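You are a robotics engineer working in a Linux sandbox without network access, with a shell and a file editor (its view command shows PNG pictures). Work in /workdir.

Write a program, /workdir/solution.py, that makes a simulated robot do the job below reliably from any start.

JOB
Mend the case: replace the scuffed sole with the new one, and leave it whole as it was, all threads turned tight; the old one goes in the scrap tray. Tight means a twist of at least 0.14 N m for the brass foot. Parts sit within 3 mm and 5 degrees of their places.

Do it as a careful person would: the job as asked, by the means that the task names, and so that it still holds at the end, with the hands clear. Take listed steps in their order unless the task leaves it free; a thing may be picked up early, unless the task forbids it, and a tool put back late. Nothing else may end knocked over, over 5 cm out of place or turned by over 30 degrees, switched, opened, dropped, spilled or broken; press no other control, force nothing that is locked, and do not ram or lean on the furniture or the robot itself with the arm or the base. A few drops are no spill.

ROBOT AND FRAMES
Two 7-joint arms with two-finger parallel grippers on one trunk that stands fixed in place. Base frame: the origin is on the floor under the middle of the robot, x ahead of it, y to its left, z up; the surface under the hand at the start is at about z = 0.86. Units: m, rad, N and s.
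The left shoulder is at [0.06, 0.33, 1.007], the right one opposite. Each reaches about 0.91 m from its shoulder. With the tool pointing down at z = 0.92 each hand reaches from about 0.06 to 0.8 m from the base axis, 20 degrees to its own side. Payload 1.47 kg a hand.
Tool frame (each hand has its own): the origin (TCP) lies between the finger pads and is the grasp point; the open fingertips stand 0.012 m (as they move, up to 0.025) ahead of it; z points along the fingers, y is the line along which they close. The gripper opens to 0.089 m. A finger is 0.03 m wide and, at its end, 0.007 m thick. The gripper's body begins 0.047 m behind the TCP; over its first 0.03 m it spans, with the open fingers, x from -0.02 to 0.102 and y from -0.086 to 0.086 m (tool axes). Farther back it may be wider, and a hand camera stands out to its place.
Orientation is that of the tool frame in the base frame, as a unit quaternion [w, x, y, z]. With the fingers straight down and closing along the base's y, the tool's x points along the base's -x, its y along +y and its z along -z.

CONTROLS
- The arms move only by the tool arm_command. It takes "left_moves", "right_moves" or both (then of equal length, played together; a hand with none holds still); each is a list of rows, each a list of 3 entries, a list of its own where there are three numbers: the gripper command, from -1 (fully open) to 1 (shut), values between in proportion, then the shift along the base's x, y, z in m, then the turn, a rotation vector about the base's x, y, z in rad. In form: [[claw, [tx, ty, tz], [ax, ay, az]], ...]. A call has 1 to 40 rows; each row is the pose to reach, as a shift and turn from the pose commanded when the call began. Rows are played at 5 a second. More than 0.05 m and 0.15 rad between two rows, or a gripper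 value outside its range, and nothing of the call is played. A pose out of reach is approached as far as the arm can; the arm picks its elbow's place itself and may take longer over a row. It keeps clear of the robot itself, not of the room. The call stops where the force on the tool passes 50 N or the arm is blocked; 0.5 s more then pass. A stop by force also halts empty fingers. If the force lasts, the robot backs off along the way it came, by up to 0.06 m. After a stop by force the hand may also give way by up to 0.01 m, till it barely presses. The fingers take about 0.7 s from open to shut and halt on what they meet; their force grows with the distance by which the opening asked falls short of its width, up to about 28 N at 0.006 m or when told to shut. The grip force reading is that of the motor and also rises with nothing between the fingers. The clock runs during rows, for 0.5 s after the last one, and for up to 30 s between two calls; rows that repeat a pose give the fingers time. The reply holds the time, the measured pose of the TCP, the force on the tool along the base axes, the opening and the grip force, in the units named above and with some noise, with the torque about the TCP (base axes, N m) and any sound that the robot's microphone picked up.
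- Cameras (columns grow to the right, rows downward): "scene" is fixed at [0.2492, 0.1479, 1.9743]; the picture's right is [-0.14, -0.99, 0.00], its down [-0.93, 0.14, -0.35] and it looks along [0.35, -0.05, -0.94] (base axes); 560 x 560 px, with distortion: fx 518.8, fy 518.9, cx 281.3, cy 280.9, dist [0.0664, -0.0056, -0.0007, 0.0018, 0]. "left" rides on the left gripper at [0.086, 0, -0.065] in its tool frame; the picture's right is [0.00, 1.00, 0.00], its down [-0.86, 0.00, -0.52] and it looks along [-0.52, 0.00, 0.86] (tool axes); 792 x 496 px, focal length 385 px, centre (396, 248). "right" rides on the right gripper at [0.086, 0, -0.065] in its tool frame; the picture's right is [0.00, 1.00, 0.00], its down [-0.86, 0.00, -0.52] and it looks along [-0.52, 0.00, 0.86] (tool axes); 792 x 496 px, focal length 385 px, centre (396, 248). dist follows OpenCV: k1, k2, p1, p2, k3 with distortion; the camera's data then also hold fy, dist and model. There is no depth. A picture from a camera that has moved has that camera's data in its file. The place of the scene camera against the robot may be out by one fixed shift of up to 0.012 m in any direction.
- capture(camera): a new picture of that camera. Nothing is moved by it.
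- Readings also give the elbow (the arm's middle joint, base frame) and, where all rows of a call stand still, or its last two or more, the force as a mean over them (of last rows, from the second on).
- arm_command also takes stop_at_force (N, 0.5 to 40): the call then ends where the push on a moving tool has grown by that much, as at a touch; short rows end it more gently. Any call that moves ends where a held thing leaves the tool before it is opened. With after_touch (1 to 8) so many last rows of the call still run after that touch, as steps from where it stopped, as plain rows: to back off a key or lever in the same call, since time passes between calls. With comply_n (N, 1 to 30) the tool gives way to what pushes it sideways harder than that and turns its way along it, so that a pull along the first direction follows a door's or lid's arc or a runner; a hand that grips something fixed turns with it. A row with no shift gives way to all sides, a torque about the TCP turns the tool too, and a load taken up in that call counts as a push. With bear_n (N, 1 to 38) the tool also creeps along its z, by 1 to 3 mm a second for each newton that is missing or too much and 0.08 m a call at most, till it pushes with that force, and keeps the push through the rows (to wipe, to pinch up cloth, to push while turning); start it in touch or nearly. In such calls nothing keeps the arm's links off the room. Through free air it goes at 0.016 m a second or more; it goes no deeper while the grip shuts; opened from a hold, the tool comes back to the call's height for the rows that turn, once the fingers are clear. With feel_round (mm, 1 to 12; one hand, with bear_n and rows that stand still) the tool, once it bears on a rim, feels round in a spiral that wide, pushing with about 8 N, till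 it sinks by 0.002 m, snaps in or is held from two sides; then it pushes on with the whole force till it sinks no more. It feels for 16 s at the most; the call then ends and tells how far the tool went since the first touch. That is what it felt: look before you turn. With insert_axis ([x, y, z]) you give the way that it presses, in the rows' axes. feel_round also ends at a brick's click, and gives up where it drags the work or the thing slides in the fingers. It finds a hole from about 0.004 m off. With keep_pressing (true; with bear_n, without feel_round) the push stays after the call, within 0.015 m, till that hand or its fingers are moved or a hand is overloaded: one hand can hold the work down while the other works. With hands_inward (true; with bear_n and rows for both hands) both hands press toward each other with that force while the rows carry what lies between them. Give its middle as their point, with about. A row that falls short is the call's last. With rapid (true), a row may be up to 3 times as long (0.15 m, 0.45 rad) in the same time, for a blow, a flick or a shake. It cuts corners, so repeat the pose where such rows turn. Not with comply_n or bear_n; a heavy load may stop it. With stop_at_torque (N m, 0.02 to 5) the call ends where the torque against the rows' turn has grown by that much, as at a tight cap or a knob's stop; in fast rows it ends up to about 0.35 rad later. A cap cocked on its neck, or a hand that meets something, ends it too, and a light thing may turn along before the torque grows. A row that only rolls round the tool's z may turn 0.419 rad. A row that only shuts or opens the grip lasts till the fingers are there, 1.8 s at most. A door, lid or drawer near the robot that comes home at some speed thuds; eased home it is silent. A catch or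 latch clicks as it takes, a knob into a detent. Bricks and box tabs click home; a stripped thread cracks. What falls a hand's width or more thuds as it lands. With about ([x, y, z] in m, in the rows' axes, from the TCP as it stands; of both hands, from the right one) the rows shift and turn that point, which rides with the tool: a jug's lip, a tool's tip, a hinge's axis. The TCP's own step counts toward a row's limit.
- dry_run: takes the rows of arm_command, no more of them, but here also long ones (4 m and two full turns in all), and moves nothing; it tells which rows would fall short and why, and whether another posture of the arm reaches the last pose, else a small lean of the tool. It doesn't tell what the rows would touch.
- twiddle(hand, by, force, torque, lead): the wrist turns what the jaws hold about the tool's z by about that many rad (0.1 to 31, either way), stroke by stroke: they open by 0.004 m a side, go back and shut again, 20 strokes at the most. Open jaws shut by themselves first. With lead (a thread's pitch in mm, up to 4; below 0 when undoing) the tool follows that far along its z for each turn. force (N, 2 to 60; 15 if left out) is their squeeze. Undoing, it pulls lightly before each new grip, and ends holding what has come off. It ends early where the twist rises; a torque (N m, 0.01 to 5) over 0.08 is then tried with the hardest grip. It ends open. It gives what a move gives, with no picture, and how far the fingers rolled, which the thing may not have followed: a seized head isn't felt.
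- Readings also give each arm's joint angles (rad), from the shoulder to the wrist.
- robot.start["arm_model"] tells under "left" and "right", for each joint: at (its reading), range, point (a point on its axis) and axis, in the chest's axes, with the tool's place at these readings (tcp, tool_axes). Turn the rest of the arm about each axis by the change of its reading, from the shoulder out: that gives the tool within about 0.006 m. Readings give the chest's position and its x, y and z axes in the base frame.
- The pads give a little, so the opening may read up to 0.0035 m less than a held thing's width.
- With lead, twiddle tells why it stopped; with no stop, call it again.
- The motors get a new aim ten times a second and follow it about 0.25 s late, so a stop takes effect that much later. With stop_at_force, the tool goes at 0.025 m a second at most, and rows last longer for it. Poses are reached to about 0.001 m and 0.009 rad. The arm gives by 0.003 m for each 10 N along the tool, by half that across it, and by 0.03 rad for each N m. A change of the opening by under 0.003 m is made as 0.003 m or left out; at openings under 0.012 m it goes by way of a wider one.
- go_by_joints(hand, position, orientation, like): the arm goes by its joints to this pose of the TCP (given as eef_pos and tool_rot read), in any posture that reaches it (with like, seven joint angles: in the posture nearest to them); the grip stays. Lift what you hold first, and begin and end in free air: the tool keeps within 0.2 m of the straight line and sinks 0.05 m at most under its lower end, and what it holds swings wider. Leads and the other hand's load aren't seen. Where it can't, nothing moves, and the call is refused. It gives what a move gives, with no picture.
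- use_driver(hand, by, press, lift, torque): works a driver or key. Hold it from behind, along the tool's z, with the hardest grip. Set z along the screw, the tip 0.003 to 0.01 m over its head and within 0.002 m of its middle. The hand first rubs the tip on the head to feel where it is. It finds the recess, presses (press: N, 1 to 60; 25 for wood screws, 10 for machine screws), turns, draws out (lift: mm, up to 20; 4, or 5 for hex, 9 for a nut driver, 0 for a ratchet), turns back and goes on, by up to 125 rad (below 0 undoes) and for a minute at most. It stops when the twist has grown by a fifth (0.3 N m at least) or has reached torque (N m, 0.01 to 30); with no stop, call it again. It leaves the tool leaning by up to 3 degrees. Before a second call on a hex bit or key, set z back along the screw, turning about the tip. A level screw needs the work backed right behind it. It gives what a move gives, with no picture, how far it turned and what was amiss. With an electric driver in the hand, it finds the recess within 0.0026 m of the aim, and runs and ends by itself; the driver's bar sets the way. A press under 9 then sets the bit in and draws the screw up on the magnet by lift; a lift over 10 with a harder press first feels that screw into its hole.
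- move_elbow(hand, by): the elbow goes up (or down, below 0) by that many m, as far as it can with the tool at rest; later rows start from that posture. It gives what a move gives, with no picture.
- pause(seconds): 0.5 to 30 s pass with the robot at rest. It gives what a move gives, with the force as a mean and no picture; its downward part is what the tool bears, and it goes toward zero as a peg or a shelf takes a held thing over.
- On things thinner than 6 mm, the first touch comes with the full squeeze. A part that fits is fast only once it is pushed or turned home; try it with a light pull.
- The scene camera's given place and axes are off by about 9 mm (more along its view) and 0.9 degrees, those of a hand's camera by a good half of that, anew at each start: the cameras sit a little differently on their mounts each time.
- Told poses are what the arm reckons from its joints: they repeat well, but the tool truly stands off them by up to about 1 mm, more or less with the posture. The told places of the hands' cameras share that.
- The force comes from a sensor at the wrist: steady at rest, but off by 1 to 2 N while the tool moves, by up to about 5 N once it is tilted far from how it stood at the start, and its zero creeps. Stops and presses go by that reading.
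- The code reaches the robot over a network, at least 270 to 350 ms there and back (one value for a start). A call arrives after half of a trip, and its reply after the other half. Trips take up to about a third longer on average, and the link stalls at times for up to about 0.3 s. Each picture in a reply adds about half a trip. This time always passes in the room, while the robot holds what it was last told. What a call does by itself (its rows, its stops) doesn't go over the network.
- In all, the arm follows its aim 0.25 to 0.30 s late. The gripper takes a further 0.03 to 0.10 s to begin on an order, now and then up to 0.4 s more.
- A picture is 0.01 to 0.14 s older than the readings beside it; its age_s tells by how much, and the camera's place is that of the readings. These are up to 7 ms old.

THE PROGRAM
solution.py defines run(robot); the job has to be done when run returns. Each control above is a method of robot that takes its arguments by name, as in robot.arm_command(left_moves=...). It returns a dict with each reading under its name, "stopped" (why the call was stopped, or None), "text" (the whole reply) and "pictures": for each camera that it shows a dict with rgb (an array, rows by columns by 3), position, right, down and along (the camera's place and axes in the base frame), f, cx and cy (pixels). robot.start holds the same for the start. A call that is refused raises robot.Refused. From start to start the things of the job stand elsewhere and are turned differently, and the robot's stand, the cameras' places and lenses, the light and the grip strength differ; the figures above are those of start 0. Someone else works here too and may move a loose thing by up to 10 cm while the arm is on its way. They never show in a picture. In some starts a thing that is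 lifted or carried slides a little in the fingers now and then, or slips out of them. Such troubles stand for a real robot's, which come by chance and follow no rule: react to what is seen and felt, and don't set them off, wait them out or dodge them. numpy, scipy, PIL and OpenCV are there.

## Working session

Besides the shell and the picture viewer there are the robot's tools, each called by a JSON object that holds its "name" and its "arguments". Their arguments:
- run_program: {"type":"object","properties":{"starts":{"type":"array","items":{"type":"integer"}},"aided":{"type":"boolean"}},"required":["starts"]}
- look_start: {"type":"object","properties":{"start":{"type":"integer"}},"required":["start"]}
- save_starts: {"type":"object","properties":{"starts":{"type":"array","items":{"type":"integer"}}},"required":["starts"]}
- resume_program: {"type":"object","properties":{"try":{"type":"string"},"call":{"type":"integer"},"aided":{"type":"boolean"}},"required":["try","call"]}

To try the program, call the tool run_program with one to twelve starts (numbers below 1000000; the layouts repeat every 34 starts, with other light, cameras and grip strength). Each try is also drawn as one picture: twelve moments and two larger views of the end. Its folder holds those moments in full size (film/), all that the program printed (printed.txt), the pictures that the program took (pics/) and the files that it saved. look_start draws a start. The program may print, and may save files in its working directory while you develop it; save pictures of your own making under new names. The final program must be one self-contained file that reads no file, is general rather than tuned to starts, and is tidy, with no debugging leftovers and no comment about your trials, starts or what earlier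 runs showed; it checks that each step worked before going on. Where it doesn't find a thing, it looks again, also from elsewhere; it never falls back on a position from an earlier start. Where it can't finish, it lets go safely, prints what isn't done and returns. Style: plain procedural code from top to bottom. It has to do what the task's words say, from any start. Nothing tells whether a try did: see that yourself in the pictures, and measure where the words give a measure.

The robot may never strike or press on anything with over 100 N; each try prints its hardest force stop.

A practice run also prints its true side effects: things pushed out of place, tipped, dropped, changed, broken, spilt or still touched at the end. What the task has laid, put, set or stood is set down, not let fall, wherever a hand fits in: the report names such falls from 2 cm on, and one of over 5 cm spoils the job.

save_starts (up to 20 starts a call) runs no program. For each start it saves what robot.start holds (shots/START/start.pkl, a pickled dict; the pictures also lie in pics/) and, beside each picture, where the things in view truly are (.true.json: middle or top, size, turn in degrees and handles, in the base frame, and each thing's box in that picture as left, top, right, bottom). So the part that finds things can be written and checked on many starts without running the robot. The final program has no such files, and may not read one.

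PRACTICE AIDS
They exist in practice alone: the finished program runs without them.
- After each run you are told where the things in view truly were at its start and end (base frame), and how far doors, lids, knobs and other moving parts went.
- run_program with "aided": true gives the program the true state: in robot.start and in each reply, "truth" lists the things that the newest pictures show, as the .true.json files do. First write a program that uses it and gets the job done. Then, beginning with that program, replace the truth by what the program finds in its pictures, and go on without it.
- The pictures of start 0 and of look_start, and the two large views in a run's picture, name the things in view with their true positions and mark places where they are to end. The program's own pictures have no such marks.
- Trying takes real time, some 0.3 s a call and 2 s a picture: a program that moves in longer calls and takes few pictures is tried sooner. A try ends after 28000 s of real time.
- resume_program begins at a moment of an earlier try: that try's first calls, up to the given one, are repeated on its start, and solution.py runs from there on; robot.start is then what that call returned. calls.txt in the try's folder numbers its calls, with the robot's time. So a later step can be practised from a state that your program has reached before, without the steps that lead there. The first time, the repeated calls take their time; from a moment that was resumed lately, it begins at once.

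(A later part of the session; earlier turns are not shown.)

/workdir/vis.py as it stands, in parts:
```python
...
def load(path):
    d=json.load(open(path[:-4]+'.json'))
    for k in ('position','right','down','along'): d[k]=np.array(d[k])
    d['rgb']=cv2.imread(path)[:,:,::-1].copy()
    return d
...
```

```bash
cd /workdir; for s in 7 9 22; do echo == $s; grep -E "^twiddle|^edge" runs/008_start$s/printed.txt | sed -E 's/F=.*gap/gap/' | cut -c1-170; done; python3 -c "
import cv2,numpy as np,pickle,glob
fs=sorted(glob.glob('runs/008_start9/*.pkl'))
print(' '.join(f.split('/')[-1][:-4] for f in fs))
fs=[f for f in fs if int(f.split('/')[-1][:2]) in (24,25,26,27,29,31,33,34,36,38,40,42,44,48,52,53)]
ims=[pickle.load(open(f,'rb'))['rgb'][:,:,::-1] for f in fs]
ims=[cv2.resize(i,(495,310),interpolation=cv2.INTER_AREA) for i in ims]
for f,i in zip(fs,ims): cv2.putText(i,f.split('/')[-1][:-4],(5,20),0,.6,(255,255,0),2)
cv2.imwrite('pics/z.png',np.vstack([np.hstack(ims[i:i+4]) for i in (0,4,8,12)]))
"
```

```text
== 7
edge 0.216
twiddle -17.628 6 #22 t=92.4 p=[0.513  0.2333 1.0023] yaw=-47.9 tilt=0.72 gap=0.0334 gf=0.0 j7=2.51 stop=None
twiddle -12.741 5 #23 t=158.7 p=[0.5111 0.2335 1.004 ] yaw=-38.1 tilt=0.72 gap=0.0323 gf=0.0 j7=2.68 stop=None
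twiddle -12.566 5 #24 t=226.6 p=[0.5113 0.2331 1.006 ] yaw=-38.4 tilt=0.81 gap=0.0323 gf=0.1 j7=2.67 stop=None
twiddle -17.802 6 #39 t=316.4 p=[0.4671 0.0755 1.0003] yaw=-57.6 tilt=0.57 gap=0.0323 gf=0.0 j7=2.70 stop=None
twiddle -3.142 2 #40 t=333.4 p=[0.4671 0.0759 1.0056] yaw=-57.7 tilt=0.47 gap=0.0213 gf=28.4 j7=2.69 stop=it has come off its thread and is still held
twiddle -17.977 6 #55 t=421.2 p=[0.5996 0.2111 1.0025] yaw=-28.0 tilt=0.51 gap=0.0334 gf=0.0 j7=2.79 stop=None
twiddle -7.226 5 #56 t=475.2 p=[0.5982 0.2109 1.0031] yaw=-135.7 tilt=0.70 gap=0.0327 gf=0.1 j7=0.97 stop=it turns too hard, or the strokes slip, at ab
twiddle -14.312 6 #57 t=544.3 p=[0.5895 0.2127 1.0051] yaw=-35.7 tilt=0.47 gap=0.0327 gf=0.0 j7=2.70 stop=None
twiddle -17.977 6 #72 t=632.6 p=[0.5634 0.0497 1.0022] yaw=-45.2 tilt=0.58 gap=0.0323 gf=0.0 j7=2.80 stop=None
twiddle -3.142 2 #73 t=649.6 p=[0.5635 0.0497 1.0076] yaw=-45.1 tilt=0.36 gap=0.0213 gf=28.0 j7=2.81 stop=it has come off its thread and is still held
== 9
edge 0.222
twiddle -17.977 6 #22 t=96.2 p=[0.4612 0.1766 1.0024] yaw=-35.2 tilt=0.70 gap=0.0335 gf=0.0 j7=2.09 stop=None
twiddle -3.84 2 #23 t=113.2 p=[0.4608 0.1762 1.0079] yaw=4.7 tilt=0.34 gap=0.0213 gf=28.2 j7=2.76 stop=it has come off its thread and is still held
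twiddle -17.977 6 #38 t=204.1 p=[0.5634 0.048  1.0026] yaw=-44.5 tilt=0.41 gap=0.0335 gf=0.1 j7=2.75 stop=None
twiddle -9.425 6 #39 t=259.2 p=[0.5634 0.0479 1.0087] yaw=-44.9 tilt=0.62 gap=0.0213 gf=27.6 j7=2.81 stop=it has come off its thread and is still held
twiddle -17.628 6 #54 t=348.7 p=[0.5339 0.2339 1.0019] yaw=-46.9 tilt=0.26 gap=0.0325 gf=0.0 j7=2.59 stop=None
twiddle -12.566 7 #55 t=423.3 p=[0.5308 0.2344 1.0039] yaw=-45.6 tilt=0.34 gap=0.0325 gf=0.1 j7=2.58 stop=None
twiddle -12.566 5 #56 t=492.9 p=[0.5276 0.2336 1.0054] yaw=-46.2 tilt=0.23 gap=0.0325 gf=0.1 j7=2.34 stop=None
twiddle -17.977 6 #71 t=582.1 p=[0.6464 0.1095 1.0029] yaw=-36.4 tilt=0.41 gap=0.0335 gf=0.0 j7=2.68 stop=None
twiddle -3.142 2 #72 t=599.1 p=[0.6453 0.1101 1.0079] yaw=-36.1 tilt=0.51 gap=0.0213 gf=27.8 j7=2.72 stop=it has come off its thread and is still held
== 22
edge 0.162
twiddle -17.977 6 #22 t=92.9 p=[0.4834 0.1546 1.0035] yaw=-36.7 tilt=0.32 gap=0.0324 gf=0.1 j7=2.18 stop=None
twiddle -3.84 2 #23 t=110.1 p=[0.4832 0.1539 1.0085] yaw=3.6 tilt=0.23 gap=0.0213 gf=27.7 j7=2.85 stop=it has come off its thread and is still held
twiddle -17.977 6 #38 t=200.9 p=[ 0.4635 -0.0091  1.0035] yaw=-55.9 tilt=0.34 gap=0.0336 gf=0.0 j7=2.81 stop=None
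twiddle -3.194 4 #39 t=238.6 p=[ 0.4638 -0.0094  1.0038] yaw=158.7 tilt=0.70 gap=0.0327 gf=0.0 j7=0.33 stop=it turns too hard, or the strokes slip, at ab
twiddle -8.779 7 #40 t=308.3 p=[ 0.4639 -0.0098  1.0153] yaw=135.9 tilt=1.26 gap=0.0000 gf=22.2 j7=-0.04 stop=the grip shut on nothing
twiddle -17.802 6 #55 t=396.9 p=[0.5771 0.1424 1.0034] yaw=-45.7 tilt=0.46 gap=0.0324 gf=0.1 j7=2.67 stop=None
twiddle -6.283 5 #56 t=437.6 p=[0.5763 0.1432 1.009 ] yaw=-45.5 tilt=0.51 gap=0.0216 gf=27.8 j7=2.67 stop=it has come off its thread and is still held
twiddle -17.977 6 #71 t=526.0 p=[ 0.5604 -0.0198  1.0017] yaw=-50.2 tilt=0.72 gap=0.0336 gf=0.1 j7=2.78 stop=None
twiddle -3.142 2 #72 t=543.6 p=[ 0.5602 -0.0202  1.007 ] yaw=-50.3 tilt=0.98 gap=0.0213 gf=28.2 j7=2.79 stop=it has come off its thread and is still held
01_near_left 02_near_right 03_far_left 04_far_right 05_cal_left 06_cal_left 07_cal_left 08_cal_left 09_cal_left 10_case0_left 11_overfoot_left 12_footheld_left 13_footdown_left 14_case1_left 15_overfoot_left 16_footheld_left 17_footdown_left 18_case2_left 19_overfoot_left 20_footheld_left 21_footdown_left 22_case3_left 23_overfoot_left 24_footheld_left 25_footdown_left 26_rimon_left 27_overrim_left 28_rimheld_left 29_rimheld_left 30_rimheld_left 31_rimheld_left 32_rimheld_left 33_rimdown_left 34_rimdown_left 35_oldon_left 36_oldon_left 37_oldheld_left 38_oldheld_left 39_oldheld_left 40_olddown_left 41_bare_left 42_bare_left 43_new_left 44_olddown_right 45_olddown_right 46_oldheld_right 47_overtray_right 48_intray_right 49_new_left 50_newheld_left 51_newheld_left 52_newheld_left 53_newheld_left 54_newheld_left
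```

View /workdir/pics/z.png

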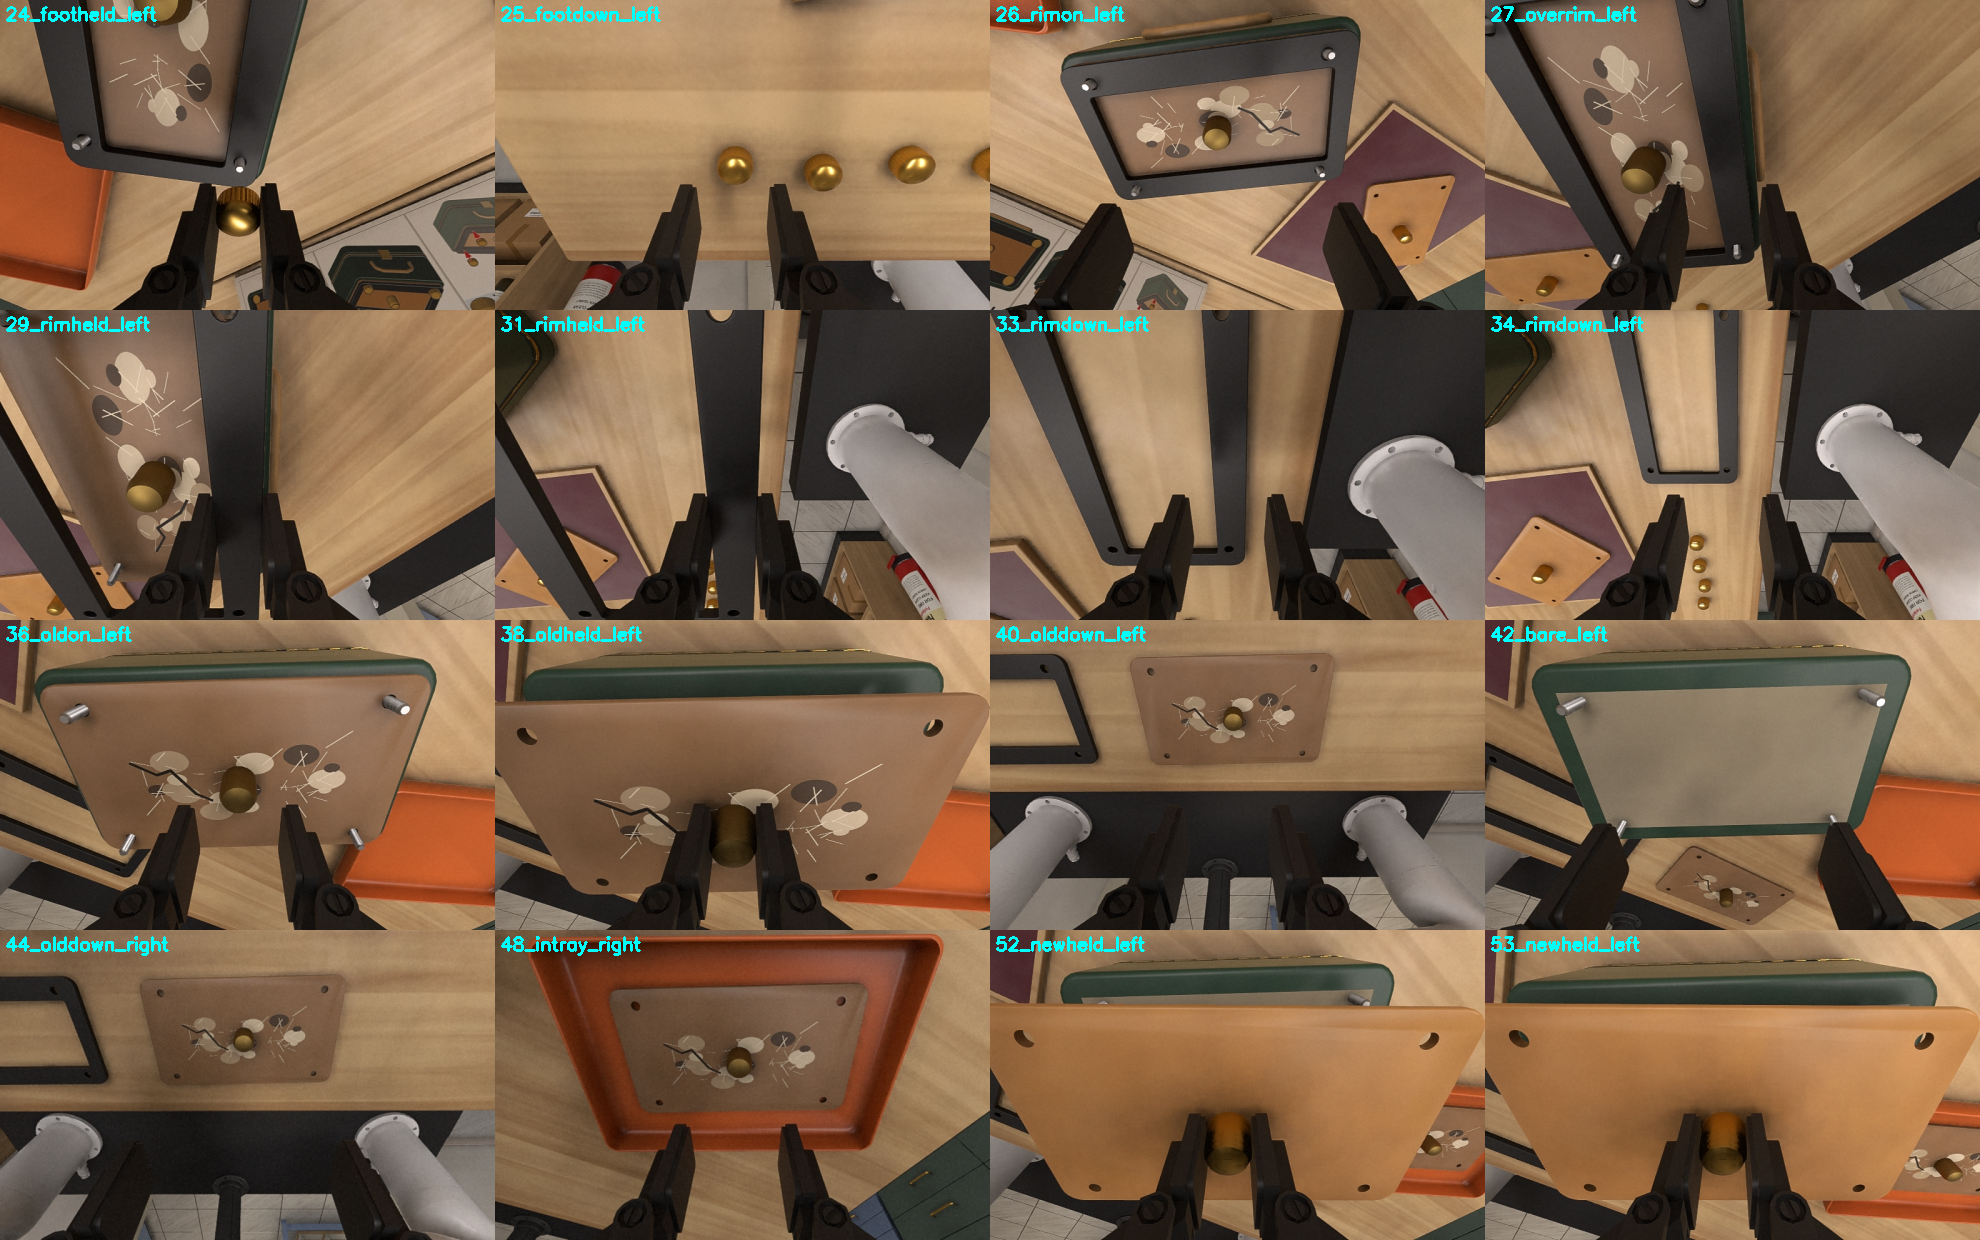

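```bash
cd /workdir; grep -A1 -E "^twiddle -3.194" runs/008_start22/printed.txt | cut -c1-60; python3 -c "
import cv2,numpy as np,pickle,glob
fs=sorted(glob.glob('runs/008_start22/*.pkl'))
fs=[f for f in fs if int(f.split('/')[-1][:2]) in (15,16,18,31,32,33,49,50,51)]
P=[pickle.load(open(f,'rb')) for f in fs]
for f,p in zip(fs,P): print(f[-20:],p['gap'],[(x['centre'],x['tilt']) for x in p['truth'] if x['name'] in ('brass foot','new sole')])
ims=[cv2.resize(p['rgb'][:,:,::-1],(495,310),interpolation=cv2.INTER_AREA) for p in P]
for f,i in zip(fs,ims): cv2.putText(i,f.split('/')[-1][:-4],(5,20),0,.6,(255,255,0),2)
cv2.imwrite('pics/z.png',np.vstack([np.hstack(ims[i:i+3]) for i in (0,3,6)]))
"
```

```text
twiddle -3.194 4 #39 t=238.6 p=[ 0.4638 -0.0094  1.0038] yaw
twiddle -8.779 7 #40 t=308.3 p=[ 0.4639 -0.0098  1.0153] yaw
15_overfoot_left.pkl 0.0339 [([0.636, 0.389, 0.882], 0), ([0.262, 0.37, 0.868], 0), ([0.464, -0.009, 0.98], 0), ([0.578, 0.143, 0.98], 0), ([0.558, -0.02, 0.98], 0)]
16_footheld_left.pkl 0.0 [([0.636, 0.389, 0.882], 0), ([0.262, 0.37, 0.868], 0), ([0.464, -0.01, 0.983], 0), ([0.577, 0.142, 0.98], 0), ([0.559, -0.021, 0.98], 0)]
22/18_case2_left.pkl 0.0888 [([0.636, 0.389, 0.882], 0), ([0.262, 0.37, 0.868], 0), ([0.464, -0.01, 0.983], 0), ([0.577, 0.142, 0.98], 0), ([0.559, -0.021, 0.98], 0)]
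/31_rimheld_left.pkl 0.0228 [([0.636, 0.389, 0.882], 0), ([0.262, 0.37, 0.868], 0), ([0.215, 0.083, 1.039], 0), ([0.262, 0.48, 0.868], 0), ([0.262, 0.535, 0.868], 0)]
/32_rimheld_left.pkl 0.0225 [([0.636, 0.389, 0.882], 0), ([0.262, 0.37, 0.868], 0), ([0.214, 0.083, 0.88], 2), ([0.262, 0.48, 0.868], 0), ([0.262, 0.535, 0.868], 0)]
/33_rimdown_left.pkl 0.0357 [([0.636, 0.389, 0.882], 0), ([0.262, 0.37, 0.868], 0), ([0.214, 0.083, 0.875], 0), ([0.262, 0.48, 0.868], 0), ([0.262, 0.535, 0.868], 0)]
rt22/49_new_left.pkl 0.0453 [([0.586, 0.394, 0.882], 0), ([0.262, 0.37, 0.868], 0), ([0.214, 0.083, 0.875], 0), ([0.262, 0.48, 0.868], 0), ([0.262, 0.535, 0.868], 0)]
/50_newheld_left.pkl 0.0219 [([0.585, 0.393, 0.882], 0), ([0.262, 0.37, 0.868], 0), ([0.214, 0.083, 0.875], 0), ([0.262, 0.48, 0.868], 0), ([0.262, 0.535, 0.868], 0)]
/51_newheld_left.pkl 0.0 [([0.585, 0.395, 0.882], 0), ([0.262, 0.37, 0.868], 0), ([0.214, 0.083, 0.875], 0), ([0.262, 0.48, 0.868], 0), ([0.262, 0.535, 0.868], 0)]
```

View /workdir/pics/z.png

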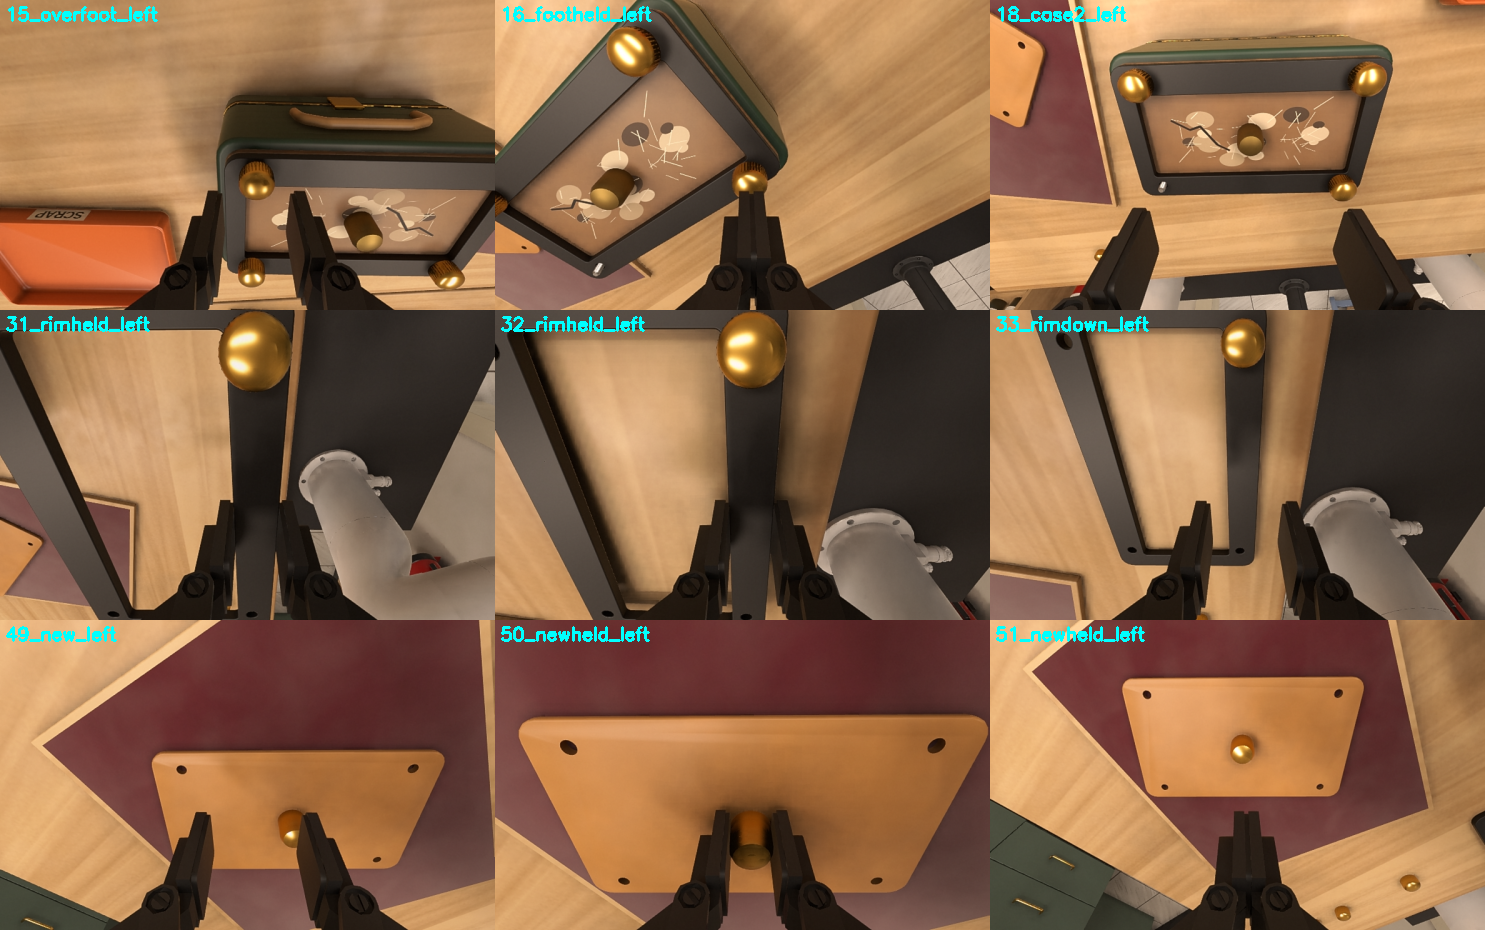

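```bash
cd /workdir && ls && cat base.py && cat cal.py
```

```text
all.txt
base.py
cal.py
e1.py
kin.py
pics
runs
shots
solution.py
start0
vis.py
import numpy as np, pickle, json, os, time
from scipy.spatial.transform import Rotation as Rot
DOWN=np.array([[-1.,0,0],[0,1,0],[0,0,-1]])
S={}
def Rz(a): return Rot.from_rotvec([0,0,a]).as_matrix()
def pose(h):
    r=S['r']; q=r[h+'_tool_rot']
    return np.array(r[h+'_eef_pos']), Rot.from_quat([q[1],q[2],q[3],q[0]]).as_matrix()
def call(name,show=False,**k):
    r=getattr(S['robot'],name)(**k)
    S['n']=S.get('n',0)+1
    if 'left_eef_pos' in r: S['r']=r
    if 'truth' in r: S['truth']=r['truth']
    if show: print('---',S['n'],name,{a:b for a,b in k.items() if 'moves' not in a},'|'.join(l for l in r['text'].split('\n') if not any(l.startswith(x) for x in ('left_','right_','chest','clock'))))
    return r
def brief(h,tag=''):
    r=S['r']; p,R=pose(h)
    print('%s #%d t=%.1f p=%s yaw=%.1f tilt=%.2f F=%s T=%s gap=%.4f gf=%.1f j7=%.2f stop=%s'%(tag,S.get('n',0),r['clock'],p,np.degrees(np.arctan2(-R[1,0],-R[0,0])),np.degrees(np.arccos(min(1,-R[2,2]))),r[h+'_ft_force'],r[h+'_torque'],r[h+'_finger_gap'],r[h+'_grasp_force'],r[h+'_joint angles'][6],str(r['stopped'])[:45]))
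def claw(gap): return float(np.clip(1-2*gap/0.089,-1,1))
def goto(h,p,R=None,g=None,step=0.04,astep=0.14,hold=0,show=False,**k):
    p0,R0=pose(h)
    if R is None: R=R0
    if g is not None: S['g'+h]=g
    g=S.get('g'+h,-1)
    d=np.array(p)-p0; w=Rot.from_matrix(R@R0.T).as_rotvec()
    n=max(1,int(np.ceil(max(np.linalg.norm(d)/step,np.linalg.norm(w)/astep))))
    rows=[[g,(d*i/n).tolist(),(w*i/n).tolist()] for i in range(1,n+1)]
    rows+=[rows[-1]]*hold
    return call('arm_command',show,**{h+'_moves':rows},**k)
def things(name):
    t=S['truth']
    return [x for x in t if x['name']==name]
def init(robot):
    S.clear(); S['robot']=robot; S['r']=robot.start; S['truth']=robot.start.get('truth')

def tr(*names):
    for n in names:
        print('   ',n,[(x.get('centre'),x['yaw'],x.get('tilt')) for x in things(n)])
SH={'left':np.array([0.06,0.33]),'right':np.array([0.06,-0.33])}
def az(h,p): d=np.array(p[:2])-SH[h]; return np.arctan2(d[1],d[0])
def yaw_of(R): return np.arctan2(-R[1,0],-R[0,0])
def wrap(a): return (a+np.pi)%(2*np.pi)-np.pi
def roll(h): return S['r'][h+'_joint angles'][6]*(1 if h=='left' else -1)
def plan(h,p,yaw):
    p0,R0=pose(h)
    dy=wrap(yaw-yaw_of(R0)); da=az(h,p)-az(h,p0)
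    j=roll(h)+dy-da
    dy+=wrap(j)-j
    tilt=Rot.from_matrix(Rz(yaw_of(R0))@DOWN@R0.T)
    return np.array(p)-p0,dy,tilt
def rows_for(pl,n,g):
    d,dy,tilt=pl; out=[]
    for i in range(1,n+1):
        s=i/n
        w=(Rot.from_rotvec([0,0,dy*s])*Rot.from_rotvec(tilt.as_rotvec()*s)).as_rotvec()
        out.append([g,(d*s).tolist(),w.tolist()])
    return out
def move(targets,step=0.045,astep=0.14,hold=0,rapid=False,**k):
    pls={h:plan(h,t[0],t[1]) for h,t in targets.items()}
    if rapid: step,astep=0.1,0.4; k['rapid']=True
    n=max(max(1,int(np.ceil(max(np.linalg.norm(pl[0])/step,(abs(pl[1])+pl[2].magnitude())/astep)))) for pl in pls.values())
    for h,t in targets.items():
        if len(t)>2: S['g'+h]=t[2]
    rows={h+'_moves':rows_for(pl,n,S.get('g'+h,-1)) for h,pl in pls.items()}
    if n>38:
        call('arm_command',**{a:b[:30] for a,b in rows.items()},**k)
        return move(targets,step,astep,hold,rapid,**k)
    return call('arm_command',**{a:b+[b[-1]]*hold for a,b in rows.items()},**k)
def snap(cam,tag):
    r=call('capture',camera=cam)
    p=dict(r['pictures'][cam]); p['truth']=r.get('truth'); p['tool']=pose(cam) if cam!='scene' else None; p['gap']=S['r'].get(cam+'_finger_gap')
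    S['k']=S.get('k',0)+1
    pickle.dump(p,open('%02d_%s_%s.pkl'%(S['k'],tag,cam),'wb'))
    return p
def spin(h,ang,g,dz=0,per=0.41,hold=0):
    n=int(np.ceil(abs(ang)/per)); ax=-pose(h)[1][:,2]
    return [[g,(ax*dz*i/n).tolist(),(ax*ang*i/n).tolist()] for i in list(range(1,n+1))+[n]*hold]
import numpy as np, cv2, pickle, glob
from scipy.spatial.transform import Rotation as Rot
from scipy.optimize import least_squares
def cam_of(p,fix):
    R=np.array([p['right'],p['down'],p['along']]).T
    return R@Rot.from_rotvec(fix[3:6]).as_matrix(), p['position']+R@fix[:3]
def project(p,fix,P):
    R,c=cam_of(p,fix); Q=(P-c)@R
    return Q[...,:2]/Q[...,2:]*p['f']+[p['cx'],p['cy']]
def lift(p,fix,uv,z):
    R,c=cam_of(p,fix); d=np.concatenate([(uv-[p['cx'],p['cy']])/p['f'],np.ones(uv.shape[:-1]+(1,))],-1)@R.T
    return c+d*((z-c[2])/d[...,2:])
def grid(c,a,z,hx,hy,res):
    u,v=np.meshgrid(np.arange(-hx,hx+res/2,res),np.arange(-hy,hy+res/2,res))
    return np.stack([c[0]+u*np.cos(a)-v*np.sin(a),c[1]+u*np.sin(a)+v*np.cos(a),u*0+z],-1)
def warp(p,fix,G,img=None):
    uv=project(p,fix,G).astype(np.float32)
    return cv2.remap(p['rgb'] if img is None else img,uv[...,0],uv[...,1],cv2.INTER_LINEAR)
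def calibrate(pics,c,a,z=0.965,verbose=True):
    fix=np.zeros(6); res=0.0004; h=16
    for reach in (55,8,4):
        G=grid(c,a,z,0.115,0.07,res)
        ims=[cv2.GaussianBlur(cv2.cvtColor(warp(p,fix,G),cv2.COLOR_RGB2GRAY).astype(np.float32),(0,0),1.0) for p in pics]
        u,v=np.meshgrid(np.arange(G.shape[1])*res-0.115,np.arange(G.shape[0])*res-0.07)
        mask=((abs(u)<0.07)&(abs(v)<0.028)&(abs(u)>0.021)).astype(np.uint8)
        pts=cv2.goodFeaturesToTrack(ims[1],60,0.02,8,mask=mask,blockSize=9).reshape(-1,2).astype(int)
        obs=[]
        for k,(x,y) in enumerate(pts):
            t=ims[1][y-h:y+h+1,x-h:x+h+1]
            for i,im in enumerate(ims):
                m=cv2.matchTemplate(im[y-h-reach:y+h+reach+1,x-h-reach:x+h+reach+1],t,cv2.TM_CCOEFF_NORMED)
                j,l=np.unravel_index(m.argmax(),m.shape)
                if m[j,l]<0.8 or min(j,l)==0 or max(j,l)==2*reach: continue
                dx=(m[j,l-1]-m[j,l+1])/(2*(m[j,l-1]+m[j,l+1]-2*m[j,l])); dy=(m[j-1,l]-m[j+1,l])/(2*(m[j-1,l]+m[j+1,l]-2*m[j,l]))
                P=G[y,x]+(l+dx-reach)*(G[0,1]-G[0,0])+(j+dy-reach)*(G[1,0]-G[0,0])
                obs.append((k,i,*project(pics[i],fix,P)))
        obs=np.array(obs); K=obs[:,0].astype(int); I=obs[:,1].astype(int)
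        def resid(f):
            P=np.zeros((len(obs),2))
            for i,p in enumerate(pics): P[I==i]=lift(p,f,obs[I==i,2:],z)[:,:2]
            M=np.stack([np.bincount(K,P[:,d])/np.maximum(1,np.bincount(K)) for d in (0,1)],-1)
            return np.r_[(P-M[K]).ravel()/0.0003, f[:3]/0.005, f[3:]/0.01]
        s=least_squares(resid,fix,loss='cauchy',x_scale=0.001); fix=s.x
        if verbose: print(reach,len(obs),np.bincount(I),'fix',np.round(fix[:3]*1000,2),np.round(np.degrees(fix[3:]),2),'med %.2f'%(np.median(abs(s.fun))*0.3))
    return fix,ims
if __name__=='__main__':
    out=[]
    for d in sorted(glob.glob('runs/007*')):
        pics=[pickle.load(open(f,'rb')) for f in sorted(glob.glob(d+'/*cal_left.pkl'))]
        t=pics[0]['truth']; F=np.array([x['centre'] for x in t if x['name']=='brass foot']); c=F.mean(0)
        e=(F[1]-F[0]+F[3]-F[2]); a=np.arctan2(e[1],e[0])
        fix,ims=calibrate(pics,c,a)
        pickle.dump((fix,c,a),open(d+'/fix.pk','wb'))
        if not out:
            G=grid(c,a,0.972,0.12,0.075,0.0003)
            out=[warp(p,fix,G) for p in pics[1:]]
            for im in out:
                for x in (-.103,-.082,0,.082,.103): cv2.line(im,(int(400+x/.0003),0),(int(400+x/.0003),500),(0,255,255),1)
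                for y in (-.0605,-.0475,0,.0475,.0605): cv2.line(im,(0,int(round(250+y/.0003))),(800,int(round(250+y/.0003))),(0,255,255),1)
    cv2.imwrite('pics/z.png',np.vstack([np.hstack(out[:2]),np.hstack(out[2:])])[:,:,::-1])
```

```bash
cd /workdir && cat e1.py && ls runs && ls runs/008_start9 | head -100
```

```text
import cv2
def ortho(p,z,x0,x1,y0,y1,res):
    X,Y=np.meshgrid(np.arange(x0,x1,res),np.arange(y0,y1,res),indexing='ij')
    Q=(np.stack([X,Y,X*0+z],-1)-p['position'])@np.array([p['right'],p['down'],p['along']]).T
    uv=(Q[...,:2]/Q[...,2:]*p['f']+[p['cx'],p['cy']]).astype(np.float32)
    return cv2.remap(p['rgb'],uv[...,0],uv[...,1],cv2.INTER_LINEAR)
def best(h,p,yaw):
    return min((yaw,yaw+np.pi),key=lambda y:abs(wrap(roll(h)+wrap(y-yaw_of(pose(h)[1]))-(az(h,p)-az(h,pose(h)[0])))))
def touch(h,dz,f=4,step=0.002):
    n=int(np.ceil(dz/step)); r=call('arm_command',stop_at_force=f,**{h+'_moves':[[S['g'+h],[0,0,-dz*i/n],[0,0,0]] for i in range(1,n+1)]})
    brief(h,'touch'); return r
def grip(h,g):
    S['g'+h]=g; return call('arm_command',**{h+'_moves':[[g,[0,0,0],[0,0,0]]]*2})
def up(h,dz,step=0.02):
    n=int(np.ceil(dz/step)); return call('arm_command',**{h+'_moves':[[S['g'+h],[0,0,dz*i/n],[0,0,0]] for i in range(1,n+1)]})
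def go(h,xy,z,yaw,g=None,**k):
    return move({h:([xy[0],xy[1],z],yaw)+(() if g is None else (g,))},**k)
def run(robot):
    init(robot); t0=time.time(); L='left'; R='right'
    T=lambda tag:print(tag,'real %.0f sim %.0f'%(time.time()-t0,S['r']['clock']))
    move({L:([0.24,0.30,1.26],0.3,-1),R:([0.24,-0.1,1.26],-0.0,-1)})
    snap(L,'near'); p=snap(R,'near')
    o=ortho(p,0.86,0.16,0.42,-0.2,0.1,0.002).astype(float)+1
    o=np.median(o,axis=1); w=(o[:,0]/o[:,2]>1.35)&(o[:,0]>0.7*np.median(o[-50:,0]))
    xe=0.16+0.002*(np.nonzero(~w[:80])[0].max() if (~w[:80]).any() else 0); print('edge',xe)
    move({L:([0.50,0.36,1.21],0.3),R:([0.48,-0.12,1.2],-0.0)})
    snap(L,'far'); snap(R,'far'); 
    g=things('guard rim')[0]; F=np.array([x['centre'] for x in things('brass foot')]); c=np.array(g['centre']); a=np.radians(g['yaw'])
    move({L:([c[0]-0.03,c[1],1.13],a+np.pi/2),R:([0.3,-0.45,1.15],-0.9)})
    snap(L,'cal')
    go(L,c,1.06,a+np.pi/2,hold=1); snap(L,'cal')
    sgn=-np.sign(roll(L))
    for i in range(3):
        call('arm_command',left_moves=spin(L,sgn*np.pi/2,-1,hold=1)); snap(L,'cal')
    F=np.array([x['centre'] for x in things('brass foot')])
    xp=xe+0.10
    for i,f in enumerate(F):
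        go(L,c,1.08,best(L,c,a+np.pi/2),-1,rapid=True); snap(L,'case%d'%i)
        f=min((np.array(x['centre']) for x in things('brass foot')),key=lambda q:np.linalg.norm(q-f))
        y=az(L,f)+0.6
        go(L,f,1.03,y,claw(0.034),rapid=True); snap(L,'overfoot')
        go(L,f,0.9995,y,step=0.01,hold=1)
        for k in range(3):
            r=call('twiddle',hand=L,by=-28,force=30,torque=0.4,lead=-1.0); brief(L,'twiddle %s %s'%(r.get('fingers rolled'),r.get('strokes')))
            if r['left_finger_gap']<0.025: break
        S['gleft']=1; up(L,0.03,0.01); snap(L,'footheld')
        spot=[xp,c[1]+0.30+0.055*i]; y=np.pi
        go(L,spot,1.04,y); go(L,spot,0.896,y); touch(L,0.016); grip(L,claw(0.034)); up(L,0.04); snap(L,'footdown'); up(L,0.12,0.04)
        T('foot')
    y=best(L,c,a+np.pi/2)
    go(L,c,1.08,y,-1,rapid=True); snap(L,'rimon')
    g=things('guard rim')[0]; c=np.array(g['centre']); u=np.array([np.cos(a),np.sin(a),0]); v=np.array([-u[1],u[0],0])
    v=v if v[0]>0 else -v
    b=c-0.049*v; y=best(L,b,a)
    go(L,b,1.03,y,claw(0.036)); snap(L,'overrim'); go(L,b,0.998,y,step=0.01); touch(L,0.014); up(L,0.001); brief(L,'up')
    grip(L,1); brief(L,'rim'); snap(L,'rimheld'); up(L,0.03,0.003); brief(L,'rim lifted'); snap(L,'rimheld'); tr('guard rim','scuffed sole')
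    up(L,0.025); snap(L,'rimheld')
    spot=np.array([xp-0.049,c[1]+0.10]); y2=y+wrap(-np.pi/2-a)
    go(L,spot,1.05,y2); snap(L,'rimheld'); go(L,spot,0.895,y2); snap(L,'rimheld'); touch(L,0.016); grip(L,claw(0.036)); up(L,0.05); snap(L,'rimdown'); tr('guard rim'); up(L,0.12,0.04); snap(L,'rimdown')
    T('rim')
    y=best(L,c,a+np.pi/2)
    go(L,c,1.08,y,-1); snap(L,'oldon'); c=np.array(things('scuffed sole')[0]['centre'])
    go(L,c,1.03,y,claw(0.04)); snap(L,'oldon'); go(L,c,0.9935,y,step=0.01,hold=1); grip(L,1); brief(L,'old'); snap(L,'oldheld'); up(L,0.03,0.003); brief(L,'old lifted'); snap(L,'oldheld'); up(L,0.025)
    spot=np.array([xp,c[1]-0.17]); y2=y+wrap(-np.pi/2-a)
    go(L,spot,1.05,y2); go(L,spot,0.903,y2); snap(L,'oldheld'); touch(L,0.016); grip(L,claw(0.04)); up(L,0.17,0.04); snap(L,'olddown'); tr('scuffed sole')
    go(L,c,1.08,y,-1); snap(L,'bare'); go(L,c,1.04,y); snap(L,'bare')
    n=things('new sole') or [x for x in robot.start['truth'] if x['name']=='new sole']; n=n[0]; cn=np.array(n['centre']); an=np.radians(n['yaw'])
    yn=best(L,cn,an+np.pi/2)
    go(L,c,1.08,y); go(L,cn,1.03,yn); snap(L,'new'); brief(L,'over new')
    go(R,spot,1.05,best(R,spot,0)); snap(R,'olddown'); s=np.array(things('scuffed sole')[0]['centre']); y3=best(R,s,0)
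    go(R,s,0.94,y3,claw(0.045)); snap(R,'olddown'); go(R,s,0.894,y3,step=0.01); grip(R,1); brief(R,'old'); up(R,0.06); snap(R,'oldheld')
    t=[x for x in robot.start['truth'] if x['name']=='scrap tray'][0]; tc=t.get('top',t.get('centre')); y4=y3+wrap(np.radians(t['yaw'])+np.pi/2)
    go(R,tc,0.954,y4); snap(R,'overtray'); go(R,tc,0.906,y4); touch(R,0.016); grip(R,claw(0.045)); up(R,0.1,0.04); snap(R,'intray'); go(R,[0.3,-0.45],1.15,-0.9)
    T('old')
    go(L,cn,0.95,yn,claw(0.045)); snap(L,'new'); cn=np.array(things('new sole')[0]['centre']); go(L,cn,0.902,yn,step=0.01,hold=1); grip(L,1); brief(L,'new'); snap(L,'newheld'); up(L,0.14,0.03); snap(L,'newheld')
    go(L,c,1.06,y); snap(L,'newheld'); go(L,c,1.02,y); snap(L,'newheld'); go(L,c-0.0*v+0.05*v,1.05,y); snap(L,'newheld'); go(L,c,1.05,y); tr('new sole','green vanity case'); T('end')
004_start0
005_start0
006_start0
007_start13
007_start32
007_start4
008_start14
008_start22
008_start30
008_start4
008_start7
008_start9
01_near_left.pkl
02_near_right.pkl
03_far_left.pkl
04_far_right.pkl
05_cal_left.pkl
06_cal_left.pkl
07_cal_left.pkl
08_cal_left.pkl
09_cal_left.pkl
10_case0_left.pkl
11_overfoot_left.pkl
12_footheld_left.pkl
13_footdown_left.pkl
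14_case1_left.pkl
15_overfoot_left.pkl
16_footheld_left.pkl
17_footdown_left.pkl
18_case2_left.pkl
19_overfoot_left.pkl
20_footheld_left.pkl
21_footdown_left.pkl
22_case3_left.pkl
23_overfoot_left.pkl
24_footheld_left.pkl
25_footdown_left.pkl
26_rimon_left.pkl
27_overrim_left.pkl
28_rimheld_left.pkl
29_rimheld_left.pkl
30_rimheld_left.pkl
31_rimheld_left.pkl
32_rimheld_left.pkl
33_rimdown_left.pkl
34_rimdown_left.pkl
35_oldon_left.pkl
36_oldon_left.pkl
37_oldheld_left.pkl
38_oldheld_left.pkl
39_oldheld_left.pkl
40_olddown_left.pkl
41_bare_left.pkl
42_bare_left.pkl
43_new_left.pkl
44_olddown_right.pkl
45_olddown_right.pkl
46_oldheld_right.pkl
47_overtray_right.pkl
48_intray_right.pkl
49_new_left.pkl
50_newheld_left.pkl
51_newheld_left.pkl
52_newheld_left.pkl
53_newheld_left.pkl
54_newheld_left.pkl
calls.txt
film
film.png
pics
printed.txt
solution.py
```

```bash
cd /workdir && cat vis.py | head -60; python -c "
import pickle,glob,cv2,numpy as np
def sheet(fs,out,cols=3,sc=0.66):
    ims=[]
    for f in fs:
        p=pickle.load(open(f,'rb')); im=cv2.resize(p['rgb'],None,fx=sc,fy=sc,interpolation=cv2.INTER_AREA); cv2.putText(im,f.split('/')[-2][4:]+' '+f.split('/')[-1][:-4],(4,14),0,0.5,(255,255,0),1); ims.append(im)
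    while len(ims)%cols: ims.append(ims[0]*0)
    cv2.imwrite(out,np.vstack([np.hstack(ims[i:i+cols]) for i in range(0,len(ims),cols)])[:,:,::-1])
fs=sorted(glob.glob('runs/008_start9/*.pkl'))
sheet(fs[:12],'pics/a.png'); sheet(fs[24:39],'pics/b.png'); sheet(fs[39:54],'pics/c.png')
"
```

```text
import numpy as np, cv2, json, pickle, glob
def load(path):
    d=json.load(open(path[:-4]+'.json'))
    for k in ('position','right','down','along'): d[k]=np.array(d[k])
    d['rgb']=cv2.imread(path)[:,:,::-1].copy()
    return d
def proj(p,P):
    Q=(np.asarray(P)-p['position'])@np.array([p['right'],p['down'],p['along']]).T
    x=Q[...,0]/Q[...,2]; y=Q[...,1]/Q[...,2]
    if 'dist' in p:
        k1,k2,p1,p2,k3=p['dist']; r=x*x+y*y; s=1+k1*r+k2*r*r+k3*r**3
        x,y=x*s+2*p1*x*y+p2*(r+2*x*x), y*s+p1*(r+2*y*y)+2*p2*x*y
    return np.stack([p['cx']+p['f']*x,p['cy']+p.get('fy',p['f'])*y],-1)
def ortho(p,z,x0,x1,y0,y1,res):
    X,Y=np.meshgrid(np.arange(x1,x0,-res),np.arange(y1,y0,-res),indexing='ij')
    uv=proj(p,np.stack([X,Y,X*0+z],-1)).astype(np.float32)
    return cv2.remap(p['rgb'],uv[...,0],uv[...,1],cv2.INTER_LINEAR)
```

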